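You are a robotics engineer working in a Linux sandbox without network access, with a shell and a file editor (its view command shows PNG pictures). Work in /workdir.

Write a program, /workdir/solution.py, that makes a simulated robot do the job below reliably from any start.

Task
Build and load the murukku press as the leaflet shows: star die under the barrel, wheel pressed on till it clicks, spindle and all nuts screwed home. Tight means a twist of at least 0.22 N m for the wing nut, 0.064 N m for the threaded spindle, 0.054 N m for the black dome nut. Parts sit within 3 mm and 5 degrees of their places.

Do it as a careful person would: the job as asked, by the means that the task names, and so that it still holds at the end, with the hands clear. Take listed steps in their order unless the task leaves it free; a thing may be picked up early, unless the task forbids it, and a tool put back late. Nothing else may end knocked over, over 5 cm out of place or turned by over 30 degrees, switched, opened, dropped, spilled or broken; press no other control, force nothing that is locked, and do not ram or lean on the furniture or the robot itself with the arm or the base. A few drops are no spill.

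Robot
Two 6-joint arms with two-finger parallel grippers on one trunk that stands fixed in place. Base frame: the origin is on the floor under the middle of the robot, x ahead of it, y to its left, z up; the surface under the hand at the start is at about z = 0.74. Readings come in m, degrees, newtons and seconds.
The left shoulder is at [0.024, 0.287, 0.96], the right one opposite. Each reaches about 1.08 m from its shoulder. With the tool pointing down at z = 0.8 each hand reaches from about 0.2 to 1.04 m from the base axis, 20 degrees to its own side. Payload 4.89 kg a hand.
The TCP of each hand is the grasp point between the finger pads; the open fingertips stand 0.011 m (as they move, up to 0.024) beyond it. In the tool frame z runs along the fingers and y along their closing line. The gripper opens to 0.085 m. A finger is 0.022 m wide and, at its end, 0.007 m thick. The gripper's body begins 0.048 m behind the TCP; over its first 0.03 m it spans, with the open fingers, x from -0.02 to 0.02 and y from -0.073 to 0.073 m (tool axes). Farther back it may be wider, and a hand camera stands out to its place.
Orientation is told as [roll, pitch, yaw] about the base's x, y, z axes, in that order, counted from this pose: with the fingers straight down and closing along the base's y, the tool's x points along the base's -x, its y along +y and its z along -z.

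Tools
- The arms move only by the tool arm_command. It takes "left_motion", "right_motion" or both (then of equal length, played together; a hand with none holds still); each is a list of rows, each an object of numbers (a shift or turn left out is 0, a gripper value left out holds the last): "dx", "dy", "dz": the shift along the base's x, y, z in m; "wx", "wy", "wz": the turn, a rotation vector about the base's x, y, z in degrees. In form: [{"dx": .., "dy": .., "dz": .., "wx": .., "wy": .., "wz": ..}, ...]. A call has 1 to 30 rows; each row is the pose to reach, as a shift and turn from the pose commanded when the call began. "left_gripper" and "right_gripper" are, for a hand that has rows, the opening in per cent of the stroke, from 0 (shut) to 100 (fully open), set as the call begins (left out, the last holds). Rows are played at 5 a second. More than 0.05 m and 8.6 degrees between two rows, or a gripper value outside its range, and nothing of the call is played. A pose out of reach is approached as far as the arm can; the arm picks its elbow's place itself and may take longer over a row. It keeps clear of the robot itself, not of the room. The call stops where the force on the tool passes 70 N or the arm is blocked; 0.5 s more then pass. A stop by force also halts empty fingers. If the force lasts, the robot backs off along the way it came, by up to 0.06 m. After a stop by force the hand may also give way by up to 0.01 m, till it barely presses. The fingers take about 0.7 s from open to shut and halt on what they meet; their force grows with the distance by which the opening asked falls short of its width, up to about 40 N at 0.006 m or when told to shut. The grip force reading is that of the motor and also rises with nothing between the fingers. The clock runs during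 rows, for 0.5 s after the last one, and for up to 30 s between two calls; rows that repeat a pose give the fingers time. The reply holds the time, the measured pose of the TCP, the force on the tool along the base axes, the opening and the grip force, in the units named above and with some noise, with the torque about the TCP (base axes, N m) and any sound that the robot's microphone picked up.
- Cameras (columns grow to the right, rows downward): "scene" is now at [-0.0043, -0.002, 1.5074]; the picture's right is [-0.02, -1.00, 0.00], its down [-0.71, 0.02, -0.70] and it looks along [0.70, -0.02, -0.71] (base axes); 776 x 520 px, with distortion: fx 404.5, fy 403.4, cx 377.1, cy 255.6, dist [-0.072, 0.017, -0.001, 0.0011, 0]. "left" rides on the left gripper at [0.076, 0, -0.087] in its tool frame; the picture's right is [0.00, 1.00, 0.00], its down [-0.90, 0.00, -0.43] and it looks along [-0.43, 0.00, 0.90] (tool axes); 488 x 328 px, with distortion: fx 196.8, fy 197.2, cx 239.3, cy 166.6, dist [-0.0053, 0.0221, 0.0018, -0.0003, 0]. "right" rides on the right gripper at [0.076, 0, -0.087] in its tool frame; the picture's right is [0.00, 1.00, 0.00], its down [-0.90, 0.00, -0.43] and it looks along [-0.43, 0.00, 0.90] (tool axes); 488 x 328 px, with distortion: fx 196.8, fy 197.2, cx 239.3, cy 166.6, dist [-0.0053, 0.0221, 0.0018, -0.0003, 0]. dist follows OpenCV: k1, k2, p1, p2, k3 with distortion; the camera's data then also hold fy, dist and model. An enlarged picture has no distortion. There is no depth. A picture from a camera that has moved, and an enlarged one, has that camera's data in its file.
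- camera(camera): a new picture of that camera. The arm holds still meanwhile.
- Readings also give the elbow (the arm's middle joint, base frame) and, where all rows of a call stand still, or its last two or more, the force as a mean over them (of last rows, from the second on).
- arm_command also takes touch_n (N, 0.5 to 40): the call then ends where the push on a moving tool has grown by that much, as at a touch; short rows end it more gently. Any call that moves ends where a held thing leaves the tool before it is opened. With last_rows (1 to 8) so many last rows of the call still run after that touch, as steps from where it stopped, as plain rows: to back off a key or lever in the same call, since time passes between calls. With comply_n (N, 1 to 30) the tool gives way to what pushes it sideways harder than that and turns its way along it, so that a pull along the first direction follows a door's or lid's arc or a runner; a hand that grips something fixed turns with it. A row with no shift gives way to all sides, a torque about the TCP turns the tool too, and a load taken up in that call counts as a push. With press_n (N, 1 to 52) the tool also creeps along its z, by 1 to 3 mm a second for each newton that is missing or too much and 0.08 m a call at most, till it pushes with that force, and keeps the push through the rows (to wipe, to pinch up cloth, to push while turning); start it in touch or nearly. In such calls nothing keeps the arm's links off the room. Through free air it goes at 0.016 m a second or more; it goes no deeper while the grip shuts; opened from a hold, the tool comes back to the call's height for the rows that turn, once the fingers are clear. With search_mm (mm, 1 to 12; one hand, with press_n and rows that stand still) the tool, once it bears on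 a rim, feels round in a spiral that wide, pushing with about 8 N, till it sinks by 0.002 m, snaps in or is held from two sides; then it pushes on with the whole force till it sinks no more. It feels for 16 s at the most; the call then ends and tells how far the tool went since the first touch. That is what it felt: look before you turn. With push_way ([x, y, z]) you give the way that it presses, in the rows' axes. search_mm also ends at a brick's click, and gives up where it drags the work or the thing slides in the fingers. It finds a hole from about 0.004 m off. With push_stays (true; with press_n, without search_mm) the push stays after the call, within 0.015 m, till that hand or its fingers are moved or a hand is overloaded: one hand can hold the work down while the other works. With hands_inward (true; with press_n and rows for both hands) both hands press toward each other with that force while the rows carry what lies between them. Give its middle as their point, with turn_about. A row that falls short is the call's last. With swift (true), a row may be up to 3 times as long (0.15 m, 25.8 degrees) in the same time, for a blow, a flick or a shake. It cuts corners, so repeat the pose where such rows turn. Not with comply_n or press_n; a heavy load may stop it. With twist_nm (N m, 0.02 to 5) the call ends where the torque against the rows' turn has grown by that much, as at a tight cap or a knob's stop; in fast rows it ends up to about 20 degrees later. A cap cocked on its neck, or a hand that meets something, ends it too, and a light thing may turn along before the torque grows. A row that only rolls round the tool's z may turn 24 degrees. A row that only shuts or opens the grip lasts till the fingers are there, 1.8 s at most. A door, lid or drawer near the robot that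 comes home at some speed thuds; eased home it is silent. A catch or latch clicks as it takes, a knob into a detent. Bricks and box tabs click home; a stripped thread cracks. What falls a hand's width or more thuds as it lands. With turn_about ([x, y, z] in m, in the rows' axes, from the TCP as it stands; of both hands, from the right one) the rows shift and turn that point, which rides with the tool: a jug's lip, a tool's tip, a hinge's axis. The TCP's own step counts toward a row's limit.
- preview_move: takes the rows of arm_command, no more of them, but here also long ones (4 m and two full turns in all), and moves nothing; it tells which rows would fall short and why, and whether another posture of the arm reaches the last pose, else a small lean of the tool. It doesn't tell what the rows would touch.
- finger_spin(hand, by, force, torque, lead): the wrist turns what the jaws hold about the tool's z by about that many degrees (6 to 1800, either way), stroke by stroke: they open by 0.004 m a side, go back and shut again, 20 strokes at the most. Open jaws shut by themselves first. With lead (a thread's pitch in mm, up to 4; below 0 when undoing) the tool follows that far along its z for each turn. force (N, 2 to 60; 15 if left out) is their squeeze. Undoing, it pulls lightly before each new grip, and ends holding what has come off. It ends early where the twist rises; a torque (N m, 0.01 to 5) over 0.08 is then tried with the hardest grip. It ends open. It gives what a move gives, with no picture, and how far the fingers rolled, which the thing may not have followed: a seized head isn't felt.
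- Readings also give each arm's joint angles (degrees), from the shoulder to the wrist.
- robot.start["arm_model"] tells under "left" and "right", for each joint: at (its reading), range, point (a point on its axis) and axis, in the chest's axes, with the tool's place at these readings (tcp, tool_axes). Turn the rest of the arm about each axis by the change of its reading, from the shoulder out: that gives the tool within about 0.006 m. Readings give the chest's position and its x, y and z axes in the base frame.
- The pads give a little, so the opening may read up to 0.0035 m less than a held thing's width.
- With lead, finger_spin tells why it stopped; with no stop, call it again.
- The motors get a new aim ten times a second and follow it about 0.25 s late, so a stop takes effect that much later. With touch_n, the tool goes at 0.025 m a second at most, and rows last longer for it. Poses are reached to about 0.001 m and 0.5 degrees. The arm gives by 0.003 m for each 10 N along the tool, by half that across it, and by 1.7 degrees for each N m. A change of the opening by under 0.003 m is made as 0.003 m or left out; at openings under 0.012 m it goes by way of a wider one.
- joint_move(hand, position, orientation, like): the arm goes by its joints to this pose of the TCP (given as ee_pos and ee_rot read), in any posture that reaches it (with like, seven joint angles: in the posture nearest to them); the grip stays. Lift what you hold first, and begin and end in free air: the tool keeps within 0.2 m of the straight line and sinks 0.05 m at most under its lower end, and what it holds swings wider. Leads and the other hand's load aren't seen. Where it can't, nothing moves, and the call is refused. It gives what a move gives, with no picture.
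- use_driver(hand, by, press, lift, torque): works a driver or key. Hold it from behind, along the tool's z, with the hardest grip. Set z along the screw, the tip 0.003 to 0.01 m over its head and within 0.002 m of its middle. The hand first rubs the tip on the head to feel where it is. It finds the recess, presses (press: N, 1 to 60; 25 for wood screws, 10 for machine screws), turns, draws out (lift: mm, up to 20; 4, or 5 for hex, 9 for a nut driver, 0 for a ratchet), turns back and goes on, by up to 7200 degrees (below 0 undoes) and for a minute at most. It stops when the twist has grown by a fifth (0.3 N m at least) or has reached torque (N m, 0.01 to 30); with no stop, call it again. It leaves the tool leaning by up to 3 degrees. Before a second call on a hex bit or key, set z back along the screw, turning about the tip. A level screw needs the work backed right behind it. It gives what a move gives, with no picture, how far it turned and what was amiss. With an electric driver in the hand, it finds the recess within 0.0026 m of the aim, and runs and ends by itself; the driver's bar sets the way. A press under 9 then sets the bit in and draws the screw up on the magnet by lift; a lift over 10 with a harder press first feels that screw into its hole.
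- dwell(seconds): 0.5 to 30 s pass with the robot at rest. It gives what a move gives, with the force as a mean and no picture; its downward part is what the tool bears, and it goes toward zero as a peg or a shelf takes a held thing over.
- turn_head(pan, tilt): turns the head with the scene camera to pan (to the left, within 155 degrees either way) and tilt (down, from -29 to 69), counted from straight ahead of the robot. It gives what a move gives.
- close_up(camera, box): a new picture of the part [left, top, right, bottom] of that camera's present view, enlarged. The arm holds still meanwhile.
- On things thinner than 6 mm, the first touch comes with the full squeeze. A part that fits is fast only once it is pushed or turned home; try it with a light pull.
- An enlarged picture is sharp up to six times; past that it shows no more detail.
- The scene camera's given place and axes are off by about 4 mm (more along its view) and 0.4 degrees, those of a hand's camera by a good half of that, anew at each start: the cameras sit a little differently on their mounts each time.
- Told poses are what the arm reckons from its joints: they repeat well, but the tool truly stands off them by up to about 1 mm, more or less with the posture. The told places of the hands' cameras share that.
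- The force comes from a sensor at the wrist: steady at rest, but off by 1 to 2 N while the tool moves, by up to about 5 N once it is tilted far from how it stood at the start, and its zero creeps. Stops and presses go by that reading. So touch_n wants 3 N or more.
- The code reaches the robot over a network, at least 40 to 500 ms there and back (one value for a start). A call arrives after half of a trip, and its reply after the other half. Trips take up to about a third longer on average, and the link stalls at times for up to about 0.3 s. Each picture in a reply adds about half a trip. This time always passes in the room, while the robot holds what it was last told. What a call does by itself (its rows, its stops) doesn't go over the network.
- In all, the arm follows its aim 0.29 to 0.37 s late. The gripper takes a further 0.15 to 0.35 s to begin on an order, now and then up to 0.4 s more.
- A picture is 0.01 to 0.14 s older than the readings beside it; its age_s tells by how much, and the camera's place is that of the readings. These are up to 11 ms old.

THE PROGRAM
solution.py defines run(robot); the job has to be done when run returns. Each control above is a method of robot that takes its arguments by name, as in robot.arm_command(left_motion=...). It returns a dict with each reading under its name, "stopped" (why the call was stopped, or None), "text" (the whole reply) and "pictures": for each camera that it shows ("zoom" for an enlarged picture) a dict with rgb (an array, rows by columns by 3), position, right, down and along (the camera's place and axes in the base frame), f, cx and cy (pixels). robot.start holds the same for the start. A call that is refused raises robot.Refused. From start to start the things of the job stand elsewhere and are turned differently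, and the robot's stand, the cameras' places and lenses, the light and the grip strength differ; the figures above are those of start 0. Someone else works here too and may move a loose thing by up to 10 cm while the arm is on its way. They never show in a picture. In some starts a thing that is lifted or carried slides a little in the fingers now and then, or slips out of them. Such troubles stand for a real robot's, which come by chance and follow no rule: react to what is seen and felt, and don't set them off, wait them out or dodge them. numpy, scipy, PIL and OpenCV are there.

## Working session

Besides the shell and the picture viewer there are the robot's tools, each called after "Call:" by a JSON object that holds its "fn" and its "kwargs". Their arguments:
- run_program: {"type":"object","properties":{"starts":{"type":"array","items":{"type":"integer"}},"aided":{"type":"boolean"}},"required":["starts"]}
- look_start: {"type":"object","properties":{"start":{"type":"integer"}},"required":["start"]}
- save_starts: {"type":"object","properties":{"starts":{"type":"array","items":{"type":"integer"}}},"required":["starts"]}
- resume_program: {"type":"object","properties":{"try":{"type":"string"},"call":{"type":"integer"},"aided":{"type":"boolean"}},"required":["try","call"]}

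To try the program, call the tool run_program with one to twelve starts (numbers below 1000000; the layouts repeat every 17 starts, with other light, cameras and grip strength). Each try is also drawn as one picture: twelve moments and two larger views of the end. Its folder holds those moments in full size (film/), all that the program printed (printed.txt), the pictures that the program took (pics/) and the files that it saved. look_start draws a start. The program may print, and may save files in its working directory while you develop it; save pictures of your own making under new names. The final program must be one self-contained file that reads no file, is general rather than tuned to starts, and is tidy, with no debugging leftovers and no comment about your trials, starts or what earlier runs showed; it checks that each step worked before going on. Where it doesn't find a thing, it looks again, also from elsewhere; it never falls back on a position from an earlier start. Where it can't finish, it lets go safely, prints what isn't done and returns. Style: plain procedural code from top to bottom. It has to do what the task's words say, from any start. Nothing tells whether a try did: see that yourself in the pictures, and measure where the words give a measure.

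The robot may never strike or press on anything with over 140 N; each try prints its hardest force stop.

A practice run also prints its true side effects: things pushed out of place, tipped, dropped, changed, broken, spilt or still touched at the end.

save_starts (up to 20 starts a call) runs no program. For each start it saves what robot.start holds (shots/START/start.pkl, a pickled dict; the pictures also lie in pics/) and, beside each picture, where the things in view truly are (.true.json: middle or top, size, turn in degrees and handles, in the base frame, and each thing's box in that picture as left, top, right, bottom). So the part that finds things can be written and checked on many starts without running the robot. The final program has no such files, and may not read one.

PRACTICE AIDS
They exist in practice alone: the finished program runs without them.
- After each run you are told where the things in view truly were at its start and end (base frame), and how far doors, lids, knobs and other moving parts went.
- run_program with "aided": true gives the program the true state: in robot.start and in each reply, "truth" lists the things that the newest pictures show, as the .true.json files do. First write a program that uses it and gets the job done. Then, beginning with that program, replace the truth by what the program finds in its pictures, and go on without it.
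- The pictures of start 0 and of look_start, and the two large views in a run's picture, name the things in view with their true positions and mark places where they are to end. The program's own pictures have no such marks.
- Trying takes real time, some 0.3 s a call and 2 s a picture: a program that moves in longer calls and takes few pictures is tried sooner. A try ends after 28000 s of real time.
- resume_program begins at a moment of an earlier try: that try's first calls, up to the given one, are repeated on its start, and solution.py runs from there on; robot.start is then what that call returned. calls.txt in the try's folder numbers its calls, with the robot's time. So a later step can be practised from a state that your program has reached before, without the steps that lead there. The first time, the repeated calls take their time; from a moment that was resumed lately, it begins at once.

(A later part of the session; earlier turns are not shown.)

```bash
cd /workdir && cat src/h_handle.py
```

```text
# ---------------------------------------------------------------- planning grasps

ANY_TILT, SMALL_TILT = range(0, 181, 5), range(0, 31, 5)
BACK_OFF, SHORT_BACK_OFF, RELEASE_GAP = 45 * MM, 22 * MM, 7 * MM


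def seat(pose, yaws=ALL_ROUND, entry=0, drop=0, slack=1.5, tilts=SMALL_TILT, grips=None, way_in=None, thread=None,
         back_off=BACK_OFF):
    """A place for a part. It comes by the points of way_in, is guided over the last entry mm and is let go
    drop mm above the place, or up to slack mm higher; tilts are the allowed angles between the fingers and its axis."""
    return SimpleNamespace(pose=pose, yaws=yaws, entry=entry * MM, drop=drop * MM, slack=slack * MM, tilts=tilts,
                           grips=grips, thread=thread, back_off=back_off,
                           way_in=MM * np.array(way_in or [(0, 0, entry + 35), (0, 0, entry + 7)]))


def grasps(part, place):
    """(cost, tool pose on the part, width, bite), cheapest first."""
    found = []
    for (rank, (point, width, bite, sides)), tilt in itertools.product(enumerate(part.grips[:place.grips]), place.tilts):
        for way, aside, side in itertools.product(SIDES[:1 + (tilt > 0)], (0, 4, -4)[:1 + 2 * (tilt > 0)], sides):
            grasp = shift(*MM * np.array(point)) @ turn(Z, side) @ turn(Y, way * tilt) @ DOWN
            found.append((tilt / 25 + 0.5 * rank + abs(aside) / 20,
                          grasp @ shift(aside * MM, 0, bite * MM - fingertip(width * MM)), width * MM, bite * MM))
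    return sorted(found, key=lambda choice: choice[0])


def pinch(points):
    """Where pads that end at z = 0 and close along y meet these points: the lowest and highest y, and how far
    from square they bear; None if that won't hold."""
    outside = np.hypot(np.maximum(np.abs(points[:, 0]) - 5.5 * MM, 0), np.maximum(points[:, 2] + 5.5 * MM, 0)) - 5.5 * MM
    near, wider = points[outside < -1.5 * MM], points[outside < 1.5 * MM]
    if not len(near) or not 6 * MM < np.ptp(near[:, 1]) < 65 * MM:
        return None
    low, high = near[:, 1].min(), near[:, 1].max()
    one, other = (near[np.abs(near[:, 1] - side) < 0.4 * MM][:, ::2] for side in (low, high))
    skew = np.linalg.norm(np.max([one.min(0) - other.max(0), other.min(0) - one.max(0), (0, 0)], 0)) / (high - low)
    slope = max(low - wider[:, 1].min(), wider[:, 1].max() - high) / (3 * MM)
    return (low, high, skew + slope) if skew + slope < 0.3 else None


def rough_grasps(part, pose):
    """Grasps across the part just as it lies, which do for moving it to a better place."""
    points, found = apply(pose, part.cloud), []
    for yaw, lean, cant in itertools.product(range(0, 360, 10), (0, 20, -20, 40, -40), (0, 15, -15, 30, -30)):
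        frame = shift(*apply(pose, part.middle)) @ turn(Z, yaw) @ turn(X, cant) @ turn(Y, lean) @ DOWN
        local = apply(inverse(frame), points)
        for aside, bite in itertools.product(MM * np.array([0, 5, -5, 10, -10]), MM * np.array([6, 3, 0])):
            if contact := pinch(local - (aside, 0, bite)):
                low, high, skew = contact
                grasp = inverse(pose) @ frame @ shift(aside, (low + high) / 2, bite - fingertip(high - low))
                found.append((6 * skew + (abs(lean) + abs(cant)) / 60 + (abs(aside) - bite) / (10 * MM),
                              grasp, high - low, 0))
    return sorted(found, key=lambda choice: choice[0])


def awkwardness(cell, tree, hand, stations):
    """How ill the arm suits these (tool, width) pairs; infinite if one of them won't do."""
    joints = [joints_for(hand, tool) for tool, _ in stations]
    if any(q is None for q in joints):
        return np.inf
    room = AMPLE
    for tool, width in stations:
        room = min(room, clearance(cell, tree, hand, tool, width))
        if room < 0:
            return np.inf
    return (0.6 * max(1 - room / (5 * MM), 0) + max(1 - min(q[2] for q in joints) / 25, 0)
            + max(joints[0][4] - 138, 0) / 8 + 0.3 * (joints[0][5] / 170) ** 4
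            + 0.5 * (angle(stations[0][0][:3, 2], -Z) / 45) ** 2)


def taking(cell, tree, hand, thing, tool, width, opening):
    """The awkwardness of reaching for a part and lifting it."""
    back = BACK_OFF if thing.lift else SHORT_BACK_OFF
    stations = [(tool, width)] + [(tool @ shift(z=-share * back), opening) for share in (0, 0.3, 0.6, 1)]
    return awkwardness(cell, tree, hand, stations + [(shift(z=thing.lift) @ tool, width)])


def leaving(cell, tree, hand, place, tool, width):
    """The awkwardness of bringing a part to its seat, turning it there if it screws, and drawing back."""
    last = shift(z=place.drop - (place.thread.length if place.thread else 0)) @ tool
    stations = [(last, width)] + [(shift(*step) @ tool, width) for step in place.way_in]
    stations += [(last @ shift(z=-back), width + RELEASE_GAP) for back in np.linspace(0, place.back_off, 3)]
    stations += [(turned_about(shift(*place.way_in[-1]) @ tool, place.pose[:3, 3], place.pose[:3, 2], degrees), width)
                 for degrees in (-65, 65) if place.thread]
    return awkwardness(cell, tree, hand, stations)


def open_goals(cell, thing, seats, without=()):
    """The (seat, pose) pairs to which no loose part bars the way."""
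    clouds = [apply(other.pose, KINDS[other.name].cloud) for other in cell.things
              if not other.fitted and not any(other is spared for spared in (thing, *without))]
    tree = cKDTree(np.concatenate(clouds + [np.zeros((1, 3))]))
    goals = [(place, place.pose @ turn(Z, yaw)) for place in seats for yaw in place.yaws]
    return [(place, goal) for place, goal in goals if all(
        tree.query(apply(goal, KINDS[thing.name].sparse) + step, distance_upper_bound=5 * MM)[0].min() > 4 * MM
        for step in [*between(place.way_in[0], place.way_in[-1] * (1, 1, 0) + place.way_in[0] * Z, 15 * MM),
                     place.way_in[-1]])]


def failures(cell, part, tool):
    """How often a grasp much like this one has gone wrong. A soft part is best tried across the way it was pressed."""
    cosines = [np.abs(np.diag(tool.T @ other)[:3]) for other in cell.failed
               if np.linalg.norm(tool[:3, 3] - other[:3, 3]) < 15 * MM]
    return sum(alike[1] ** 2 if part.give else alike.min() > 0.9 for alike in cosines)


def plan_move(cell, thing, seats, without=(), rough=False):
    """The best hand, grasp and seat for taking the part straight to one of the seats, or None."""
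    part, tree, goals = KINDS[thing.name], obstacles(cell, [thing, *without]), open_goals(cell, thing, seats, without)
    own, known, best = cKDTree(part.cloud), {}, SimpleNamespace(cost=np.inf)

    def passes(grasp, opening):
        points = np.concatenate([apply(frame, FINGER_POINTS) for frame in finger_frames(opening)] + [BODY_POINTS])
        return all(own.query(apply(grasp @ shift(z=-back * MM), points), distance_upper_bound=2 * MM)[0].min() > 1.6 * MM
                   for back in (0, 12, 24))

    if not goals:
        return None
    for cost, grasp, width, bite in rough_grasps(part, thing.pose) if rough else grasps(part, seats[0]):
        tool = thing.pose @ grasp
        if cost >= best.cost:
            break
        ends = [(place, goal) for place, goal in goals if goal[2] @ grasp[:, 2] < -0.4] if tool[2, 2] < -0.4 else []
        for hand, gap in itertools.product(HANDS if ends else (), (14 * MM, RELEASE_GAP)):
            so_far = cost + 0.4 * (gap == RELEASE_GAP) + 2 * failures(cell, part, tool)
            so_far += taking(cell, tree, hand, thing, tool, width, width + gap) if so_far < best.cost else 0
            for place, goal in ends if so_far < best.cost and passes(grasp, width + RELEASE_GAP) else ():
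                key = (hand, id(place), width, tuple(np.round(goal @ grasp, 4).flat))
                if key not in known:
                    known[key] = leaving(cell, tree, hand, place, goal @ grasp, width)
                total = so_far + known[key]
                total += 0.1 * np.linalg.norm(turn_between(tool, goal @ grasp)) / 180 if total < best.cost else 0
                if total < best.cost:
                    best = SimpleNamespace(cost=total, thing=thing, hand=hand, grasp=grasp, width=width, bite=bite,
                                           opening=width + gap, place=place, goal=goal, aloft=False, lost=False, way_out=[])
    return best if best.cost < np.inf else None


# ---------------------------------------------------------------- picking and placing

def view_of_part(cell, hand, thing, size):
    part = KINDS[thing.name]
    view = photo(cell, hand, around(middle_of(thing), part.radius + size))
    return view | {"blocks": view["blocks"] + scenery(cell, thing)}


def mean_squeeze(cell, hand):
    return np.mean([cell.robot.dwell(seconds=0.5)[hand + "_grasp_force"] for _ in range(6)])


def close_softly(cell, hand, width):
    """Closes the fingers to this width and lets them settle; a little further if that has often proved too slack."""
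    width -= 1.2 * MM * min(max(cell.slack_grips - 1, 0), 2)
    for _ in range(3):
        set_width(cell, hand, width)
        cell.now = cell.robot.dwell(seconds=0.5)
        if abs(width_of(cell, hand) - width) < 2.5 * MM:
            break


def pick(cell, plan):
    """Goes to the part, makes sure that it is still there, grips it and lifts it."""
    thing, hand, part = plan.thing, plan.hand, KINDS[plan.thing.name]
    cell.failed.append(thing.pose @ plan.grasp)
    travel(cell, hand, thing.pose @ plan.grasp @ shift(z=-BACK_OFF), plan.opening)
    views = prepared([view_of_part(cell, hand, thing, 10 * MM)], part, middle_of(thing))
    pose, _, share = locate(views, part.shape, [thing.pose], grid(4, 4, 0, 0.5), 0.5 * MM, 1, (1.5, 1.5, 0.1, 0.1, 0.1, 1))
    if share < part.clear - 0.1:
        raise Trouble(f"the {thing.name} isn't where it was")
    thing.pose = pose
    tool = pose @ plan.grasp
    slide(cell, hand, tool @ shift(z=-0.7 * BACK_OFF), tool, step=5 * MM, touch_n=5)
    if np.linalg.norm(tool_of(cell, hand)[:3, 3] - tool[:3, 3]) > 2 * MM:
        slide(cell, hand, tool, step=3 * MM, touch_n=5)
    if np.linalg.norm(tool_of(cell, hand)[:3, 3] - tool[:3, 3]) > 2.5 * MM:
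        slide(cell, hand, tool @ shift(z=-BACK_OFF))
        raise Trouble(f"the fingers met something on their way to the {thing.name}")
    if plan.bite < 0:
        slide(cell, hand, tool @ shift(z=7.5 * MM), step=0.7 * MM, touch_n=3)
    off = inverse(tool) @ tool_of(cell, hand)
    plan.grasp = plan.grasp @ shift(off[0, 3], 0, off[2, 3]) @ turn(Y, turn_between(np.eye(4), off)[1])
    if part.give:
        close_softly(cell, hand, plan.width - part.give)
    else:
        set_width(cell, hand, 0)
    cell.held = plan
    if part.give and mean_squeeze(cell, hand) < 0.8:
        cell.slack_grips += 1
        raise Trouble(f"the grip on the {thing.name} is too slack")
    check_grip(cell)
    thing.pose = held_pose(cell)
    plan.looks = view_of_part(cell, hand, thing, 18 * MM), thing.pose
    plan.aloft = True
    slide(cell, hand, shift(z=thing.lift) @ tool, step=8 * MM)
    check_grip(cell)
    cell.failed.pop()


def held_pose(cell):
    return tool_of(cell, cell.held.hand) @ inverse(cell.held.grasp)


def holds_something(cell):
    hand = cell.held.hand
    return (not cell.held.lost and width_of(cell, hand) > 1.5 * MM
            and (cell.now[hand + "_grasp_force"] > 0.9 or mean_squeeze(cell, hand) > 0.4))


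def check_grip(cell):
    plan = cell.held
    surplus = width_of(cell, plan.hand) - plan.width + KINDS[plan.thing.name].give
    if not holds_something(cell) or not -5 * MM < surplus < 3 * MM:
        raise Trouble(f"the fingers don't hold the {plan.thing.name}")


def has_slid(cell, view):
    """Whether the held part has moved in the hand's picture since it was gripped."""
    before, pose = cell.held.looks
    point, reach = pose[:3, 3], 15
    scale = max(0.3 * MM / pixel_size(before, point), 1)
    part, fingers = (cv2.dilate(covered(before, blocks), disc(before, point, 2.5 * MM))
                     for blocks in ([(KINDS[cell.held.thing.name].shape, pose)], before["blocks"][:2]))
    zoom = view["f"] / before["f"]
    tone = cv2.warpAffine(view["tone"], np.c_[zoom * np.eye(2), view["centre"] - zoom * before["centre"]],
                          part.shape[::-1], flags=cv2.WARP_INVERSE_MAP | cv2.INTER_LINEAR, borderMode=cv2.BORDER_REPLICATE)
    old, new = edge_field(before, scale), edge_field(before | {"tone": tone}, scale)
    old *= cv2.resize(np.float32(part > fingers), old.shape[1::-1])[..., None]
    match = cv2.matchTemplate(np.pad(new, ((reach, reach), (reach, reach), (0, 0))), old, cv2.TM_CCORR)
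    moved = np.linalg.norm(np.array(np.unravel_index(match.argmax(), match.shape)) - reach)
    L(f'slid {moved * scale * pixel_size(before, point) / MM:.1f} {match.max() / np.sum(old * old):.2f} {match[reach, reach] / np.sum(old * old):.2f}')
    return moved * scale * pixel_size(before, point) > MM and match.max() > 1.15 * match[reach, reach]


def sight(cell):
    """One picture shows whether the part has slid in the fingers, and how far the press is off its noted place."""
    plan = cell.held
    plan.thing.pose = held_pose(cell)
    view = view_of_part(cell, plan.hand, plan.thing, 18 * MM)
    if has_slid(cell, view):
        raise Trouble(f"the {plan.thing.name} has slid in the fingers")
    view["blocks"].append((KINDS[plan.thing.name].shape, plan.thing.pose))
    x, _ = refine(lambda x: [(view | {"eye": shift(*-x * MM) @ view["eye"]}, *item) for item in the_press(cell)],
                  (1, 1, 0.4), (8, 6, 4, 3, 2))
    L('base off',x)
    return x * MM


def height_over(cell, goal):
    """How high the held part is above this pose."""
    return held_pose(cell)[2, 3] - goal[2, 3]


def sink(cell, goal, depth, force):
    """Lowers the held part straight down to depth above the goal; whether it got there."""
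    hand, enough = cell.held.hand, max(depth, 0) + cell.held.place.slack
    if height_over(cell, goal) > enough:
        slide(cell, hand, shift(z=depth - height_over(cell, goal)) @ cell.aim[hand], step=4 * MM, touch_n=force)
        check_grip(cell)
    return height_over(cell, goal) <= enough


def feel_way_in(cell, goal, depth):
    """The held part has landed on a rim. The hand feels round for the hole; the spindle, which would swing
    in the fingers, is lifted and tried again close by."""
    hand = cell.held.hand
    if cell.held.thing.name != "spindle":
        play(cell, hand, [cell.aim[hand]] * 3, press_n=8, search_mm=5, push_way=[0, 0, -1])
        return sink(cell, goal, depth, 10)
    landed = cell.aim[hand]
    across = turn(Z, heading(landed[:3, 1]))[:3, :3]
    for spot in ((0, 2.2), (0, -2.2), (2, 0), (-2, 0), (0, 4.4), (0, -4.4), (2, 3), (2, -3), (-2, -3), (-2, 3)):
        aside = MM * across @ (*spot, 0)
        slide(cell, hand, shift(z=4 * MM) @ cell.aim[hand], shift(*aside + 3 * MM * Z) @ landed)
        if sink(cell, goal, depth, 4):
            slide(cell, hand, shift(*-aside) @ cell.aim[hand], step=MM)
            return True
    return False


def lower(cell, goal):
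    """Lowers the held part into its place."""
    hand, place = cell.held.hand, cell.held.place
    end = place.drop or -place.slack
    inside = max(place.entry - 5 * MM - place.slack, end)
    slide(cell, hand, shift(z=inside) @ goal @ cell.held.grasp, step=3 * MM, touch_n=4)
    check_grip(cell)
    for depth, force in ((inside, 4), (end, 8)):
        if not (sink(cell, goal, depth, force) or place.entry and feel_way_in(cell, goal, depth)):
            raise Trouble(f"the {cell.held.thing.name} doesn't go in")


def let_go(cell):
    plan = cell.held
    set_width(cell, plan.hand, max(plan.width, width_of(cell, plan.hand)) + RELEASE_GAP)
    cell.held = None
    slide(cell, plan.hand, cell.aim[plan.hand] @ shift(z=-plan.place.back_off))


def bring(cell):
    """Carries the held part to just before its place, and gives the place as the hand's camera sees it."""
    plan = cell.held
    travel(cell, plan.hand, shift(*plan.place.way_in[0]) @ plan.goal @ plan.grasp)
    check_grip(cell)
    goal = shift(*sight(cell)) @ plan.goal
    way_in = [shift(*step) @ goal @ plan.grasp for step in plan.place.way_in]
    plan.way_out = way_in[::-1]
    if slide(cell, plan.hand, *way_in, step=8 * MM, touch_n=12):
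        raise Trouble(f"the {plan.thing.name} was stopped on its way in")
    return goal


def note_place(plan):
    """Notes that the part is where the plan takes it."""
    plan.thing.pose, plan.thing.placed = plan.goal, True
    plan.thing.lift = max(LIFT, plan.place.entry + 15 * MM)


def put(cell):
    lower(cell, bring(cell))
    note_place(cell.held)
    let_go(cell)


def set_down(cell):
    """Lowers the held part onto a clear place till it touches."""
    plan = cell.held
    travel(cell, plan.hand, shift(*plan.place.way_in[0]) @ plan.goal @ plan.grasp)
    for _ in range(3):
        if height_over(cell, plan.goal) > 1.5 * MM:
            slide(cell, plan.hand, shift(z=-1.5 * MM) @ plan.goal @ plan.grasp, step=4 * MM, touch_n=4)
    note_place(plan)
    let_go(cell)


def seated(cell, thing):
    """Whether the part is seen to be where it was put. An empty barrel has the dough's outline, but shows brass;
    a die that rests on the rim of its ring leans but little."""
    part, wanted, views = KINDS[thing.name], thing.pose, views_of(cell, thing)
    pose, _, share = locate(views, part.shape, [wanted], grid(4, 4, 4, 0.7), 0.7 * MM, 1, (2, 2, 2, 3, 3, 3))
    off = apply(pose, part.middle) - middle_of(thing)
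    L('seated?', thing.name, f'share {share:.2f} colour {colour_share(views, part, pose):.2f} brass {colour_share(views, part, pose, "brass"):.2f}', off/MM, f'{angle(pose[:3, 2], Z):.1f}')
    if share < 0.48 or thing.name == "dough" and colour_share(views, part, pose, "brass") > 0.6:
        return False
    thing.pose = pose
    if thing.name == "steel die":
        read_slots(views, thing)
        if thing.slotted and abs(wrap(heading(thing.pose[:3, 0]) - heading(wanted[:3, 0]), 180)) > 4.5:
            return False
    if (np.linalg.norm(off[:2]) > 3.2 * MM or off[2] > 2.5 * MM
            or angle(pose[:3, 2], Z) > (2.2 if part.shape is DIE else 4.5)):
        return False
    thing.pose = shift(*off[:2]) @ wanted
    return True
```

```bash
cd /workdir && cat src/g_look.py src/e_find.py
```

```text
# ---------------------------------------------------------------- looking

HAND_PICTURE = {"f": 197.0, "centre": np.array([239.3, 166.6]), "rgb": np.zeros((328, 488, 0))}


def box_round(view, points):
    """The part of the view, in its proportions, that shows these points."""
    size = np.array(view["rgb"].shape[1::-1]) - 1
    pixels = np.clip(project(view, points), 0, size)
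    half = size / 2 * np.clip(np.max(np.ptp(pixels, axis=0) / size), 1 / 6, 1)
    middle = np.clip((pixels.min(0) + pixels.max(0)) / 2, half, size - half)
    return [int(round(value)) for value in (*(middle - half), *(middle + half))]


def gripper_blocks(tool, width):
    return [(FINGER, tool @ frame) for frame in finger_frames(width)]


def photo(cell, hand, points):
    """An enlarged picture of the points from the hand's camera."""
    tool = tool_of(cell, hand)
    frame = box_round(HAND_PICTURE | {"eye": tool @ CAMERA @ cell.lens[hand]}, points)
    picture = cell.robot.close_up(camera=hand, box=frame)["pictures"]["zoom"]
    return make_view(picture, cell.lens[hand], gripper_blocks(tool, width_of(cell, hand))) | {"hand": hand}


def around(point, size):
    return point + size * unit(grid(1, 1, 1, 1))


def calibrate(cell, hand):
    """Finds roughly how the camera sits on its mount, from where it sees the open finger pads."""
    if width_of(cell, hand) < STROKE - MM:
        set_width(cell, hand, STROKE)
    tool = tool_of(cell, hand)
    views = [photo(cell, hand, around(apply(tool, MM * np.array([5, side * 46, -8])), 27 * MM)) | {"blocks": []}
             for side in SIDES]
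    guesses = [tool @ shift(z=z * MM) for z in range(-6, 7, 2)]
    seen, _, share = locate(views, PAD_EDGES, guesses, grid(7, 6, 1, 0.5), 0.4 * MM, 5, (2, 2, 3, 0.2, 0.2, 0.2),
                            CAMERA)
    if share < 0.6:
        raise Trouble(f"the {hand} camera doesn't show its fingers")
    cell.lens[hand] = inverse(views[0]["eye"]) @ tool @ inverse(seen) @ views[0]["eye"]
    return [(view | {"eye": view["eye"] @ cell.lens[hand]}, PAD_EDGES, tool) for view in views]


def adjust(cell, pads, views):
    """Fits the base's pose and both cameras' mounts together to the pictures of the pads and of the base."""
    def corrected(view, x):
        return view | {"eye": view["eye"] @ nudge(x[6:12] if view["hand"] == "left" else x[12:])}

    def scenes(x):
        return [(corrected(view, x), *rest) for view, *rest in pads + [(view, BASE, cell.base @ nudge(x)) for view in views]]

    x, _ = refine(scenes, (4, 4, 4, 0.1, 0.1, 0.5) + (2, 2, 2, 0.4, 0.4, 0.4) * 2, (8, 6, 4, 3, 3, 2, 2, 2))
    cell.base = cell.base @ nudge(x)
    cell.lens = {"left": cell.lens["left"] @ nudge(x[6:12]), "right": cell.lens["right"] @ nudge(x[12:])}
    note_fixtures(cell)
    return [corrected(view, x) for view in views]


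def scene_view(cell, points=None):
    picture = cell.robot.camera(camera="scene")["pictures"]["scene"]
    if points is not None:
        picture = cell.robot.close_up(camera="scene", box=box_round(make_view(picture), points))["pictures"]["zoom"]
    return make_view(picture)


def find_base(cell, mat_height):
    """The green base and the leaflet's stand, as the head sees them."""
    view = scene_view(cell, [(x, y, mat_height) for x in (0.5, 1.1) for y in (-0.55, 0.55)])
    _, _, stats, middles = cv2.connectedComponentsWithStats(colour_mask(view, "green").astype(np.uint8))
    for patch in np.argsort(-stats[1:, 4])[:4] + 1:
        point = at_height(view, middles[patch], mat_height + 20 * MM) - 20 * MM * Z
        guesses = [shift(*point) @ turn(Z, yaw) for yaw in range(-45, 46, 5)]
        base, _, share = locate([view], BASE, guesses, grid(30, 30, 0, 2), 2 * MM, 3, (5, 5, 1, 0.1, 0.1, 4))
        if share > 0.45:
            cell.base = base
            view = scene_view(cell, apply(base, [(0.1, -0.5, 0), (0.1, 0.6, 0), (0.45, 0.6, 0.3)]))
            guesses = [base @ shift(0.2, y, -0.009) @ turn(Z, yaw) @ turn(Y, 32)
                       for y in (-0.25, 0, 0.25) for yaw in range(-30, 31, 5)]
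            cell.leaflet = locate([view], LEAFLET, guesses, grid(100, 140, 0, 5), 5 * MM, 6, (10, 10, 0.1, 0.1, 3, 5))[0]
            return True
    return False


def note_fixtures(cell):
    cell.fixed = np.r_[apply(cell.base, surface(BASE + HOLDERS, 2 * MM)), apply(cell.leaflet, surface(LEAFLET_ROOM, 7 * MM))]


def take_bearings(cell):
    for pan in (None, 0, 25, -25):
        if pan is not None:
            cell.now = cell.robot.turn_head(pan=pan, tilt=45)
        if find_base(cell, TABLE_HEIGHT + BOARD_THICKNESS):
            return note_fixtures(cell)
    raise Trouble("the base of the press isn't to be seen")


def survey(cell, back=0.135, height=0.33, stations=(0.42, 0.14)):
    """Both hands fly over the board; gives their pictures."""
    views = []
    for hand, side in zip(HANDS, SIDES):
        for y in side * np.array(stations):
            spot = apply(cell.base, (-back, y, height))
            poses = (moved_to(turn(Y, -lean) @ DOWN, spot) for lean in range(4, 50, 4))
            travel(cell, hand, next(pose for pose in poses if joints_for(hand, pose) is not None), STROKE)
            for ends in ((-0.28, -0.04), (-0.1, 0.2)):
                views.append(photo(cell, hand, apply(cell.base, [(x, y + dy, 0) for x in ends for dy in (-0.2, 0.2)])))
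    return views


def viewpoints(cell, hand, points, without, yaw):
    """Two poses from which the hand's camera sees the points well, and from different sides;
    none if they are out of reach."""
    middle, tree, blocks = points.mean(0), obstacles(cell), scenery(cell, without)
    choices = []
    for slant, side in [(8, 180)] + list(itertools.product((22, 38), (180, 140, 220, 100, 260, 50, 310))):
        way = (turn(Z, side) @ turn(Y, slant))[:3, 2]
        shown = np.mean(in_sight(blocks, points, middle + 0.3 * way))
        for distance, lean in itertools.product((0.23, 0.28, 0.34, 0.42), (-10, 0, 10, 20, 30)):
            tool = turn(Y, -lean) @ turn(Z, yaw) @ DOWN
            tool = moved_to(tool, middle + distance * way - (tool @ CAMERA)[:3, 3])
            u, v = project(HAND_PICTURE | {"eye": tool @ CAMERA}, middle)
            if (80 < u < 400 and 55 < v < 190 and joints_for(hand, tool) is not None
                    and clearance(cell, tree, hand, tool, STROKE) > 12 * MM):
                choices.append((shown - 1.5 * distance - 0.001 * abs(side - 180), way, tool))
                break
    pairs = [(a[0] + b[0] + 0.02 * min(angle(a[1], b[1]), 32), a[2], b[2]) for a, b in itertools.combinations(choices, 2)]
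    best, here = max(pairs, key=lambda pair: pair[0], default=())[1:], tool_of(cell, hand)[:3, 3]
    return sorted(best, key=lambda tool: np.linalg.norm(tool[:3, 3] - here))


def nearer_hand(cell, point):
    """The hand on the point's side; near the middle, the one that is at work."""
    busy = [hand for hand in HANDS if np.linalg.norm(tool_of(cell, hand)[:3, 3] - PARKED[hand][:3, 3]) > 0.02]
    return busy[0] if busy and abs(point[1]) < 0.08 else HANDS[int(point[1] < 0)]


def two_views(cell, points, size, without=None, hand=None, yaw=0):
    middle = points.mean(0)
    hand, views = hand or nearer_hand(cell, middle), []
    for tool in viewpoints(cell, hand, points, without, yaw):
        travel(cell, hand, tool, STROKE)
        view = photo(cell, hand, around(middle, size))
        views.append(view | {"blocks": view["blocks"] + scenery(cell, without)})
    return views


def views_of(cell, thing, margin=14 * MM):
    part = KINDS[thing.name]
    points = apply(thing.pose, part.sparse[::len(part.sparse) // 40])
    return prepared(two_views(cell, points, 1.15 * part.radius + margin, thing), part, middle_of(thing))


def read_slots(views, die):
    """Notes whether a steel die has slots rather than holes, and lays its y axis along them."""
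    span = MM * np.arange(-16, 16.1, 0.25)
    floor = apply(die.pose, np.dstack([*np.meshgrid(span, span), np.full((len(span),) * 2, 3 * MM)]))
    view = max(views, key=lambda view: unit(view["eye"][:3, 3] - die.pose[:3, 3]) @ die.pose[:3, 2])
    gy, gx = np.gradient(sample(view["tone"], project(view, floor)).mean(2))
    inside = np.hypot(*np.meshgrid(span, span)) < 16 * MM
    grain = np.sum((gx + 1j * gy)[inside] ** 2) / np.sum((gx ** 2 + gy ** 2)[inside])
    die.slotted = abs(grain) > 0.5
    die.pose = die.pose @ turn(Z, np.degrees(np.angle(grain)) / 2)


def read_tab(views, pan):
    """The pan is nearly square: its black tab tells which way round it lies."""
    shape = KINDS[pan.name].shape
    poses = [locate(views, shape, [pan.pose @ turn(Z, yaw)], grid(3, 3, 2, 1), MM, 1, (2, 2, 1, 1, 1, 2))[0]
             for yaw in (0, 90, 180, 270)]
    pan.pose = max(poses, key=lambda pose: agreement(views, shape[1:2], pose)[0])


def read_ends(views, thing, expected):
    """Tells which way up a part is that looks much the same both ways (the barrel's foot is chamfered outside
    and its mouth inside). The way that is expected counts as well, the more the longer its vector is."""
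    part = KINDS[thing.name]
    ways = [locate(views, part.shape, [pose], grid(3, 3, 3, 0.5), 0.5 * MM, 1, (2, 2, 2, 1, 1, 1))
            for pose in (thing.pose, flipped(part, thing.pose))]
    thing.pose = max(ways, key=lambda fit: fit[1] + 20 * fit[0][:3, 2] @ expected)[0]


def shows_hole(views, nut):
    """Whether the upper face of a dome nut that stands on end is dark in its middle."""
    face = apply(nut.pose, MM * np.array([circle(radius, 17 if nut.pose[2, 2] > 0 else 0.6, 24) for radius in (1, 2, 3, 6)]))
    tones = [sample(view["tone"], project(view, face)).mean(2) for view in views]
    return max(np.median(tone[3]) - np.percentile(tone[:3], 25) for tone in tones) > 0.15


def possible(cell, views, thing, pose):
    """Whether the part could be at this pose: in no other's place, sunk in nothing, well in sight and of its colour."""
    part, points = KINDS[thing.name], apply(pose, KINDS[thing.name].sparse) + 4.5 * MM * Z
    twins = [middle_of(other) for other in cell.things if other.name == thing.name and other is not thing]
    free = in_sight(the_press(cell), points, points + 0.1 * MM) & (points[:, 2] > ground(cell, points))
    shown = max(np.mean(in_sight(view["blocks"], points, view["eye"][:3, 3]) & in_picture(view, points)) for view in views)
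    return (all(np.linalg.norm(twin - apply(pose, part.middle)) > 5 * MM for twin in twins) and free.mean() > 0.83
            and shown > 0.45 and (pose[2, 2] > 0 or thing.name != "catch pan")
            and colour_share(views, part, pose) > 0.3 * part.fill)


def fit_tumbled(cell, views, thing):
    """The best fit of a part that may lie any way round and on anything: (pose, score, share), or None."""
    part, clean = KINDS[thing.name], [unexplained(view) for view in views]
    grain = max(part.radius / MM / 15, 1.5)
    rough = [pose for rise in (-14 * MM, 14 * MM) for pose in fits(
        clean, part.shape, tumbled_poses(cell, part, middle_of(thing) + rise * Z), grid(30, 30, 14, grain), grain * MM, 4)]
    turns = np.array([turned_about(np.eye(4), part.middle, axis / MM) for axis in grid(14, 14, 7 * bool(part.spin), 7)])
    fine = [locate(clean, part.shape, pose @ turns, grain * grid(3, 3, 4, 0.5), grain * MM / 2.5, 2)
            for pose in rough + [flipped(part, pose) for pose in rough]]
    for pose, _, _ in sorted(fine, key=lambda fit: -fit[1]):
        if possible(cell, views, thing, pose):
            return locate(views, part.shape, pose @ turns, grid(2, 2, 2, 0.5), 0.6 * MM, 3)
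    return None


def inspect(cell, thing, fallen=False):
    """Measures a loose part from close by; False if it isn't where it was thought to be."""
    part, views = KINDS[thing.name], views_of(cell, thing, (14 + 16 * fallen) * MM)
    if not views:
        return False
    guesses, expected = resting_poses(cell, part, middle_of(thing), 6) + [thing.pose], thing.pose[:3, 2] * thing.placed
    pose, _, share = locate(views, part.shape, guesses, grid(10, 10, 2, 1), MM, 8, (3, 3, 0.7, 2, 2, 5))
    share *= possible(cell, views, thing, pose)
    if fallen or share < part.clear + 0.1:
        other = fit_tumbled(cell, views, thing)
        pose, _, share = other if other and other[2] > max(share + 0.04, part.clear + 0.08) else (pose, None, share)
    if share < part.clear:
        return False
    thing.pose = flipped(part, pose) if part.either_way and pose[:3, 2] @ (Z - 0.3 * X) < 0 else pose
    if thing.name == "catch pan":
        read_tab(views, thing)
    if thing.name == "barrel" or part.shape is DIE:
        read_ends(views, thing, expected)
    if thing.name == "dome nut" and abs(thing.pose[2, 2]) > 0.8:
        read_ends(views, thing, -10 * Z if shows_hole(views, thing) else 10 * Z)
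    level = settled(cell, part, thing.pose)
    thing.level = level is not None
    if thing.level:
        pose = locate(views, part.shape, [level], grid(4, 4, 1, 0.5), 0.6 * MM, 1, (2, 2, 0.5, 0.01, 0.01, 2))[0]
        thing.pose = moved_to(pose, (*pose[:2, 3], (level[2, 3] + pose[2, 3]) / 2))
    if thing.name == "steel die":
        read_slots(views, thing)
    return True


def search_board(cell, name, **flight):
    spot_parts(cell, survey(cell, **flight))


def search_press(cell, name):
    """Looks for a part that has fallen on the press: it is where its colour shows from all sides."""
    part = KINDS[name]
    points, votes = apply(cell.base @ shift(z=0.09), grid(88, 176, 88, 4)), 0
    alike = [(KINDS[thing.name].shape, thing.pose) for thing in cell.things if KINDS[thing.name].colour == part.colour]
    alike += [({"steel": STUDS, "green": BASE}.get(part.colour, []), cell.base), (LEAFLET, cell.leaflet)]
    for hand in HANDS:
        for view in two_views(cell, apply(cell.base, MM * circle(60, DECK_TOP + 5, 12)), 0.15, hand=hand):
            known = cv2.dilate(covered(view, alike + view["blocks"][:2]), disc(view, points.mean(0), 5 * MM))
            mask = cv2.GaussianBlur(np.float32(colour_mask(view, part.colour) > known), (0, 0),
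                                    0.4 * part.radius / pixel_size(view, points.mean(0)))
            votes += np.sqrt(sample(np.pad(mask, 1), project(view, points.reshape(45, -1, 3)) + 1)).ravel()
    votes *= np.minimum(obstacles(cell).query(points)[0], points[:, 2] - cell.base[2, 3]) < part.radius + 4 * MM
    for _ in range(3):
        point = points[np.argmax(votes)]
        votes[np.linalg.norm(points - point, axis=1) < part.radius + 10 * MM] = 0
        thing = loose(name, shift(*point - part.middle))
        L('press', rel(shift(*point)))
        if inspect(cell, thing, fallen=True):
            return cell.things.insert(0, thing)


def find(cell, name):
    """A loose part of this kind, freshly measured. One that isn't in its place is searched for."""
    searches = [(search_board, {}), (search_press, {}),
                (search_board, {"back": 0.04, "height": 0.31, "stations": (0.5, 0.27, 0.04)}),
                (search_board, {"back": 0.24, "height": 0.3, "stations": (0.33, 0.05)})]
    cell.mistaken = []
    for _ in range(25):
        while missing(cell, name) and searches:
            search, flight = searches.pop(0)
            search(cell, name, **flight)
        thing = next((thing for thing in cell.things if thing.name == name and not thing.fitted), None)
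        if thing is None:
            break
        before = middle_of(thing)
        if not inspect(cell, thing):
            forget(cell, thing)
            cell.mistaken.append((name, before))
        elif np.linalg.norm(middle_of(thing) - before) < 14 * MM:
            return thing
    raise DeadEnd(f"the {name} isn't to be found")


def measure_base(cell, views, offsets, grain):
    """Corrects the base's pose; the leaflet's, which shares its error, goes with it."""
    base, _, share = locate(views, BASE, [cell.base], offsets, grain, 1, (4, 4, 4, 0.1, 0.1, 1))
    if share < 0.36:
        raise Trouble("the base of the press doesn't show clearly")
    cell.base, cell.leaflet = base, shift(*(base - cell.base)[:3, 3]) @ cell.leaflet
    note_fixtures(cell)


def get_ready(cell):
    """Measures the cameras, the base and all the parts that can be seen."""
    pads = []
    for hand in HANDS:
        pads += calibrate(cell, hand)
        follow(cell, hand, rows_along(tool_of(cell, hand), [leg(hand, tool_of(cell, hand), PARKED[hand])]))
    take_bearings(cell)
    wide, close = survey(cell), []
    measure_base(cell, wide, grid(54, 42, 9, 1.5), 1.3 * MM)
    for hand, yaw in (("right", 0), ("right", -110), ("left", 0), ("left", 110)):
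        views = two_views(cell, apply(cell.base, MM * circle(40, DECK_TOP + 5, 12)), 0.1, hand=hand, yaw=yaw)
        close += [view | {"blocks": view["blocks"][:2]} for view in views]
    measure_base(cell, close, grid(6, 6, 7, 1), MM)
    spot_parts(cell, adjust(cell, pads, wide + close)[:len(wide)])


# ---------------------------------------------------------------- finding the parts in pictures

# Colours as log(red / green), log(blue / green) and log(brightness), each relative to the mat's.
COLOURS = {"mat": [(0, 0, 0), (0, 0, -0.35), (0, 0, 0.5)], "wood": [(0.14, -0.57, 0.25), (0.14, -0.55, -0.3)],
           "green": [(-0.66, -0.57, 0.2), (-0.6, -0.55, -0.5), (-0.4, -0.48, 0.6)],
           "red": [(0.8, -0.36, -0.4), (1.1, -0.3, -1.2)],
           "steel": [(-0.15, -0.28, 0.3), (-0.15, -0.28, 1.0)], "black": [(-0.13, -0.22, -0.8), (-0.1, -0.2, -1.5)],
           "brass": [(0.1, -1.1, 0.5), (0.3, -1.05, -0.6), (-0.1, -0.9, 1.1)], "dough": [(0.02, -0.68, 0.85)]}
MAT_HUE = np.array([0.17, 0.25])
LIFT = 35 * MM


def colour_mask(view, colour):
    if np.shape(view.get("colours")) != view["open"].shape:
        tone = np.log(cv2.GaussianBlur(view["rgb"].astype(np.float32), (0, 0), 1) + 4)
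        hues = np.dstack([tone[..., 0] - tone[..., 1], tone[..., 2] - tone[..., 1], tone[..., 1]])
        mat = np.linalg.norm(hues[..., :2] - MAT_HUE, axis=2) < 0.15
        hues -= np.median(hues[mat], 0) if mat.mean() > 0.05 else np.r_[MAT_HUE, np.median(hues[..., 2]) - 0.25]
        far = [np.min([np.sum(((hues - np.float32(tint)) * np.float32((1.4, 1, 0.3))) ** 2, 2) for tint in tints], 0)
               for tints in COLOURS.values()]
        view["colours"] = np.argmin(far, 0)
    return view["colours"] == list(COLOURS).index(colour)


def in_picture(view, points, border=0.0):
    pixels = project(view, points)
    return np.all((pixels > border) & (pixels < np.array(view["rgb"].shape[1::-1]) - 1 - border), -1)


def covered(view, blocks):
    """The pixels that these (shape, pose) pairs take up."""
    mask = np.zeros(view["rgb"].shape[:2], np.uint8)
    for shape, pose in blocks:
        for solid in shape:
            if "loops" in solid:
                local = apply(inverse(view["eye"]) @ pose, np.concatenate(solid["loops"]))
                if local[:, 2].min() > 0.01:
                    corners = view["centre"] + view["f"] * local[:, :2] / local[:, 2:]
                    cv2.fillConvexPoly(mask, cv2.convexHull(np.round(corners).astype(np.int32)), 1)
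    return mask


def disc(view, point, size):
    across = int(size / pixel_size(view, point)) | 1
    return cv2.getStructuringElement(cv2.MORPH_ELLIPSE, (across, across))


def colour_share(views, part, pose, colour=None):
    """How much of the part's outline, as far as it is in sight, is filled with its own or this colour."""
    points, right, seen = apply(pose, part.sparse), 0, 1
    for view in views:
        inside, shown = covered(view, [(part.shape, pose)]), np.zeros(view["rgb"].shape[:2], np.uint8)
        for pixel in project(view, points[in_sight(view["blocks"], points, view["eye"][:3, 3])]):
            cv2.circle(shown, pixel.astype(int).tolist(), int(3 * MM / pixel_size(view, points[0])) + 1, 1, -1)
        right += np.sum(inside & shown & colour_mask(view, colour or part.colour))
        seen += np.sum(inside & shown)
    return right / seen


def shrunk(view, factor):
    small = {key: cv2.resize(view[key], None, fx=factor, fy=factor, interpolation=cv2.INTER_AREA) for key in ("rgb", "open")}
    return view | small | {"tone": tone_of(small["rgb"]), "f": view["f"] * factor,
                           "centre": (view["centre"] + 0.5) * factor - 0.5}


def prepared(views, part, point):
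    """A soft part may be a little out of shape, so it is seen coarsely. Shiny ridges are smoothed over,
    so that only the outline of a ridged part is left."""
    if part.give:
        return [shrunk(view, min(pixel_size(view, point) / (0.6 * MM), 1)) for view in views]
    if not part.ridged:
        return views
    return [view | {"tone": cv2.GaussianBlur(cv2.morphologyEx(view["tone"], cv2.MORPH_CLOSE, disc(view, point, 5 * MM)),
                                             (0, 0), 1)} for view in views]


def on_board(cell, points, border=0.0):
    flat = apply(inverse(cell.base), points)[..., :2]
    return np.all((flat > BOARD_LOW + border) & (flat < BOARD_HIGH - border), -1)


def ground(cell, points, margin=0.0):
    return cell.base[2, 3] - BOARD_THICKNESS * ~on_board(cell, points, -margin)


def resting(cell, part, point, rotation):
    """The part, so turned, with its middle over the point and its lowest spot on the ground."""
    pose = shift(*point) @ rotation @ shift(*-part.middle)
    points = apply(pose, part.sparse)
    return shift(z=np.max(ground(cell, points) - points[:, 2])) @ pose


def resting_poses(cell, part, point, step):
    """The ways in which the part may lie at this point: flat, or leaning over the board's edge."""
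    outs = [out for out in np.array([X, -X, Y, -Y]) @ cell.base[:3, :3].T
            if on_board(cell, point - part.radius * out) and not on_board(cell, point + 12 * MM * out)]
    poses = []
    for tilt in part.rests:
        for yaw in range(0, 360 if tilt % 180 else part.spin or 1, step):
            rotation = turn(Z, yaw) @ turn(X, tilt)
            poses.append(resting(cell, part, point, rotation))
            for out in outs:
                beyond = next(spot for spot in point + MM * np.outer(range(0, 20, 2), out)
                              if not on_board(cell, spot - 3 * MM * out))
                leaning = [resting(cell, part, beyond, turn(np.cross(Z, out), lean) @ rotation) for lean in range(6, 30, 2)]
                poses.append(min(leaning, key=lambda pose: apply(pose, part.middle)[2]))
    return poses


def tumbled_poses(cell, part, point):
    """The part at this point, turned every way and raised clear of the ground."""
    step = 15 if part.radius > 20 * MM else 20
    poses = [resting(cell, part, point, turn(Z, yaw) @ turn(X, tilt) @ turn(Z, roll - np.sign(90 - tilt) * yaw))
             for tilt in range(0, 181, step) for roll in range(0, part.spin or 1, step + 10)
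             for yaw in np.linspace(0, 360, int(360 / step * np.sin(np.radians(tilt))) + 1, endpoint=False)]
    return [shift(z=max(point[2] - apply(pose, part.middle)[2], 0)) @ pose for pose in poses]


def settled(cell, part, pose):
    """The pose with the small errors in its height and slope taken out; None unless it lies on level ground."""
    facing = -part.faces[:, :3] @ pose[2, :3]
    foot = part.faces[np.argmax(facing / -(part.faces @ np.r_[part.middle, 1])), :3]
    down, middle = pose[:3, :3] @ foot, apply(pose, part.middle)
    level = resting(cell, part, middle, aligned(moved_to(pose, (0, 0, 0)), down, -Z))
    points = apply(level, part.sparse)
    feet = points[points[:, 2] < points[:, 2].min() + 0.5 * MM]
    near = angle(down, -Z) < (12 if part.give else 5) and np.linalg.norm(apply(level, part.middle) - middle) < 3 * MM
    return level if near and np.all(feet[:, 2] - ground(cell, feet) < MM) else None


def flipped(part, pose):
    return pose @ turned_about(np.eye(4), part.middle, X, 180)


def blobs(cell, view, colour, heights):
    """Patches of this colour that nothing known explains: (point at each of the heights, area in square mm)."""
    centre = at_height(view, np.array(view["rgb"].shape[1::-1]) / 2, cell.base[2, 3])
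    known = view["blocks"] + scenery(cell) + [(LEAFLET_ROOM, cell.leaflet @ shift(-10 * MM))]
    mask = colour_mask(view, colour) > cv2.dilate(covered(view, known), disc(view, centre, 9 * MM))
    mask = cv2.morphologyEx(mask.astype(np.uint8), cv2.MORPH_CLOSE, disc(view, centre, 4 * MM))
    flat = apply(inverse(cell.base), at_height(view, np.c_[columns, rows], cell.base[2, 3] + 5 * MM))[:, :2]
    mask[rows, columns] = np.all((flat > AREA_LOW) & (flat < AREA_HIGH), 1)
    mask = cv2.morphologyEx(mask, cv2.MORPH_OPEN, disc(view, centre, 3 * MM))
    _, _, stats, middles = cv2.connectedComponentsWithStats(mask)
    return [(point, area * (pixel_size(view, point) / MM) ** 2) for height in heights
            for point, area in zip(at_height(view, middles[1:], cell.base[2, 3] + height * MM), stats[1:, 4])]


def the_press(cell):
    """The press as far as it is built, as (shape, pose) pairs."""
    return [(BASE, cell.base)] + [(KINDS[thing.name].shape, thing.pose) for thing in cell.things if thing.fitted]


def scenery(cell, without=None):
    """All that is known to stand on the table, as (shape, pose) pairs."""
    return [(BASE, cell.base), (HOLDERS, cell.base), (LEAFLET, cell.leaflet)] + [
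        (KINDS[thing.name].shape, thing.pose) for thing in cell.things if thing is not without]


def candidates(cell, views, name):
    """Fits of the part at all the unexplained patches of its colour: (quality, pose), best first.
    A standing sleeve mirrors the mat, so that only its top shows."""
    part, heights = KINDS[name], (10, 80) if name == "sleeve" else (10,)
    size = np.prod(np.sort(np.ptp(part.cloud, axis=0))[1:]) / MM ** 2
    patches = sorted((patch for view in views for patch in blobs(cell, view, part.colour, heights)), key=lambda p: -p[1])
    tried, found = [], []
    for point, area in patches:
        seeing = [view for view in views if in_picture(view, point, 5)]
        if area < 0.07 * size or not seeing or any(np.linalg.norm(point - other) < 12 * MM for other in tried):
            continue
        tried.append(point)
        doubt = np.clip(max(0.8 * part.radius / MM, 0.6 * np.sqrt(area)), 14, 36)
        pose, _, share = locate(prepared(seeing, part, point), part.shape, resting_poses(cell, part, point, 15),
                                grid(doubt, doubt, 3, 1.5), 1.3 * MM, 3, (3, 3, 1.5, 6, 6, 6))
        found.append((share * min(colour_share(seeing, part, pose) / part.fill, 1), pose))
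    return sorted(found, key=lambda pair: -pair[0])


def loose(name, pose):
    return SimpleNamespace(name=name, pose=pose, fitted=False, placed=False, lift=LIFT)


def middle_of(thing):
    return apply(thing.pose, KINDS[thing.name].middle)


def missing(cell, name):
    return KINDS[name].count - sum(thing.name == name for thing in cell.things)


def forget(cell, thing):
    cell.things = [other for other in cell.things if other is not thing]


def add_thing(cell, thing):
    """Notes a part if one of its kind is missing, no other is in its place and it wasn't sought there in vain."""
    taken = [middle_of(other) for other in cell.things] + [point for name, point in cell.mistaken if name == thing.name]
    if missing(cell, thing.name) and all(np.linalg.norm(point - middle_of(thing)) > 14 * MM for point in taken):
        cell.things.append(thing)


def spot_parts(cell, views):
    """Finds the loose parts in the pictures: on their holders, then anywhere. For those that don't show
    clearly, what was known before counts for more than a faint likeness."""
    before, faint = [thing for thing in cell.things if not thing.fitted], []
    cell.things = [thing for thing in cell.things if thing.fitted]
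    for name, part in KINDS.items():
        for home in (cell.base @ shift(*MM * np.array(home)) for home in part.homes):
            seeing = [view for view in views if in_picture(view, apply(home, part.middle), 10)]
            if seeing and missing(cell, name):
                pose, _, share = locate(seeing, part.shape, [home], grid(3, 3, 0, 1), MM, 1, (2, 2, 1, 1, 1, 2))
                if share > 0.45:
                    add_thing(cell, loose(name, pose))
    for name in sorted(KINDS, key=lambda name: -KINDS[name].radius * (0.8 if name == "barrel" else 1)):
        for quality, pose in candidates(cell, views, name) if missing(cell, name) else ():
            if quality > 0.42:
                add_thing(cell, loose(name, pose))
            elif quality > 0.15:
                faint.append((quality, loose(name, pose)))
    for thing in before + [thing for _, thing in sorted(faint, key=lambda pair: -pair[0])]:
        add_thing(cell, thing)
```

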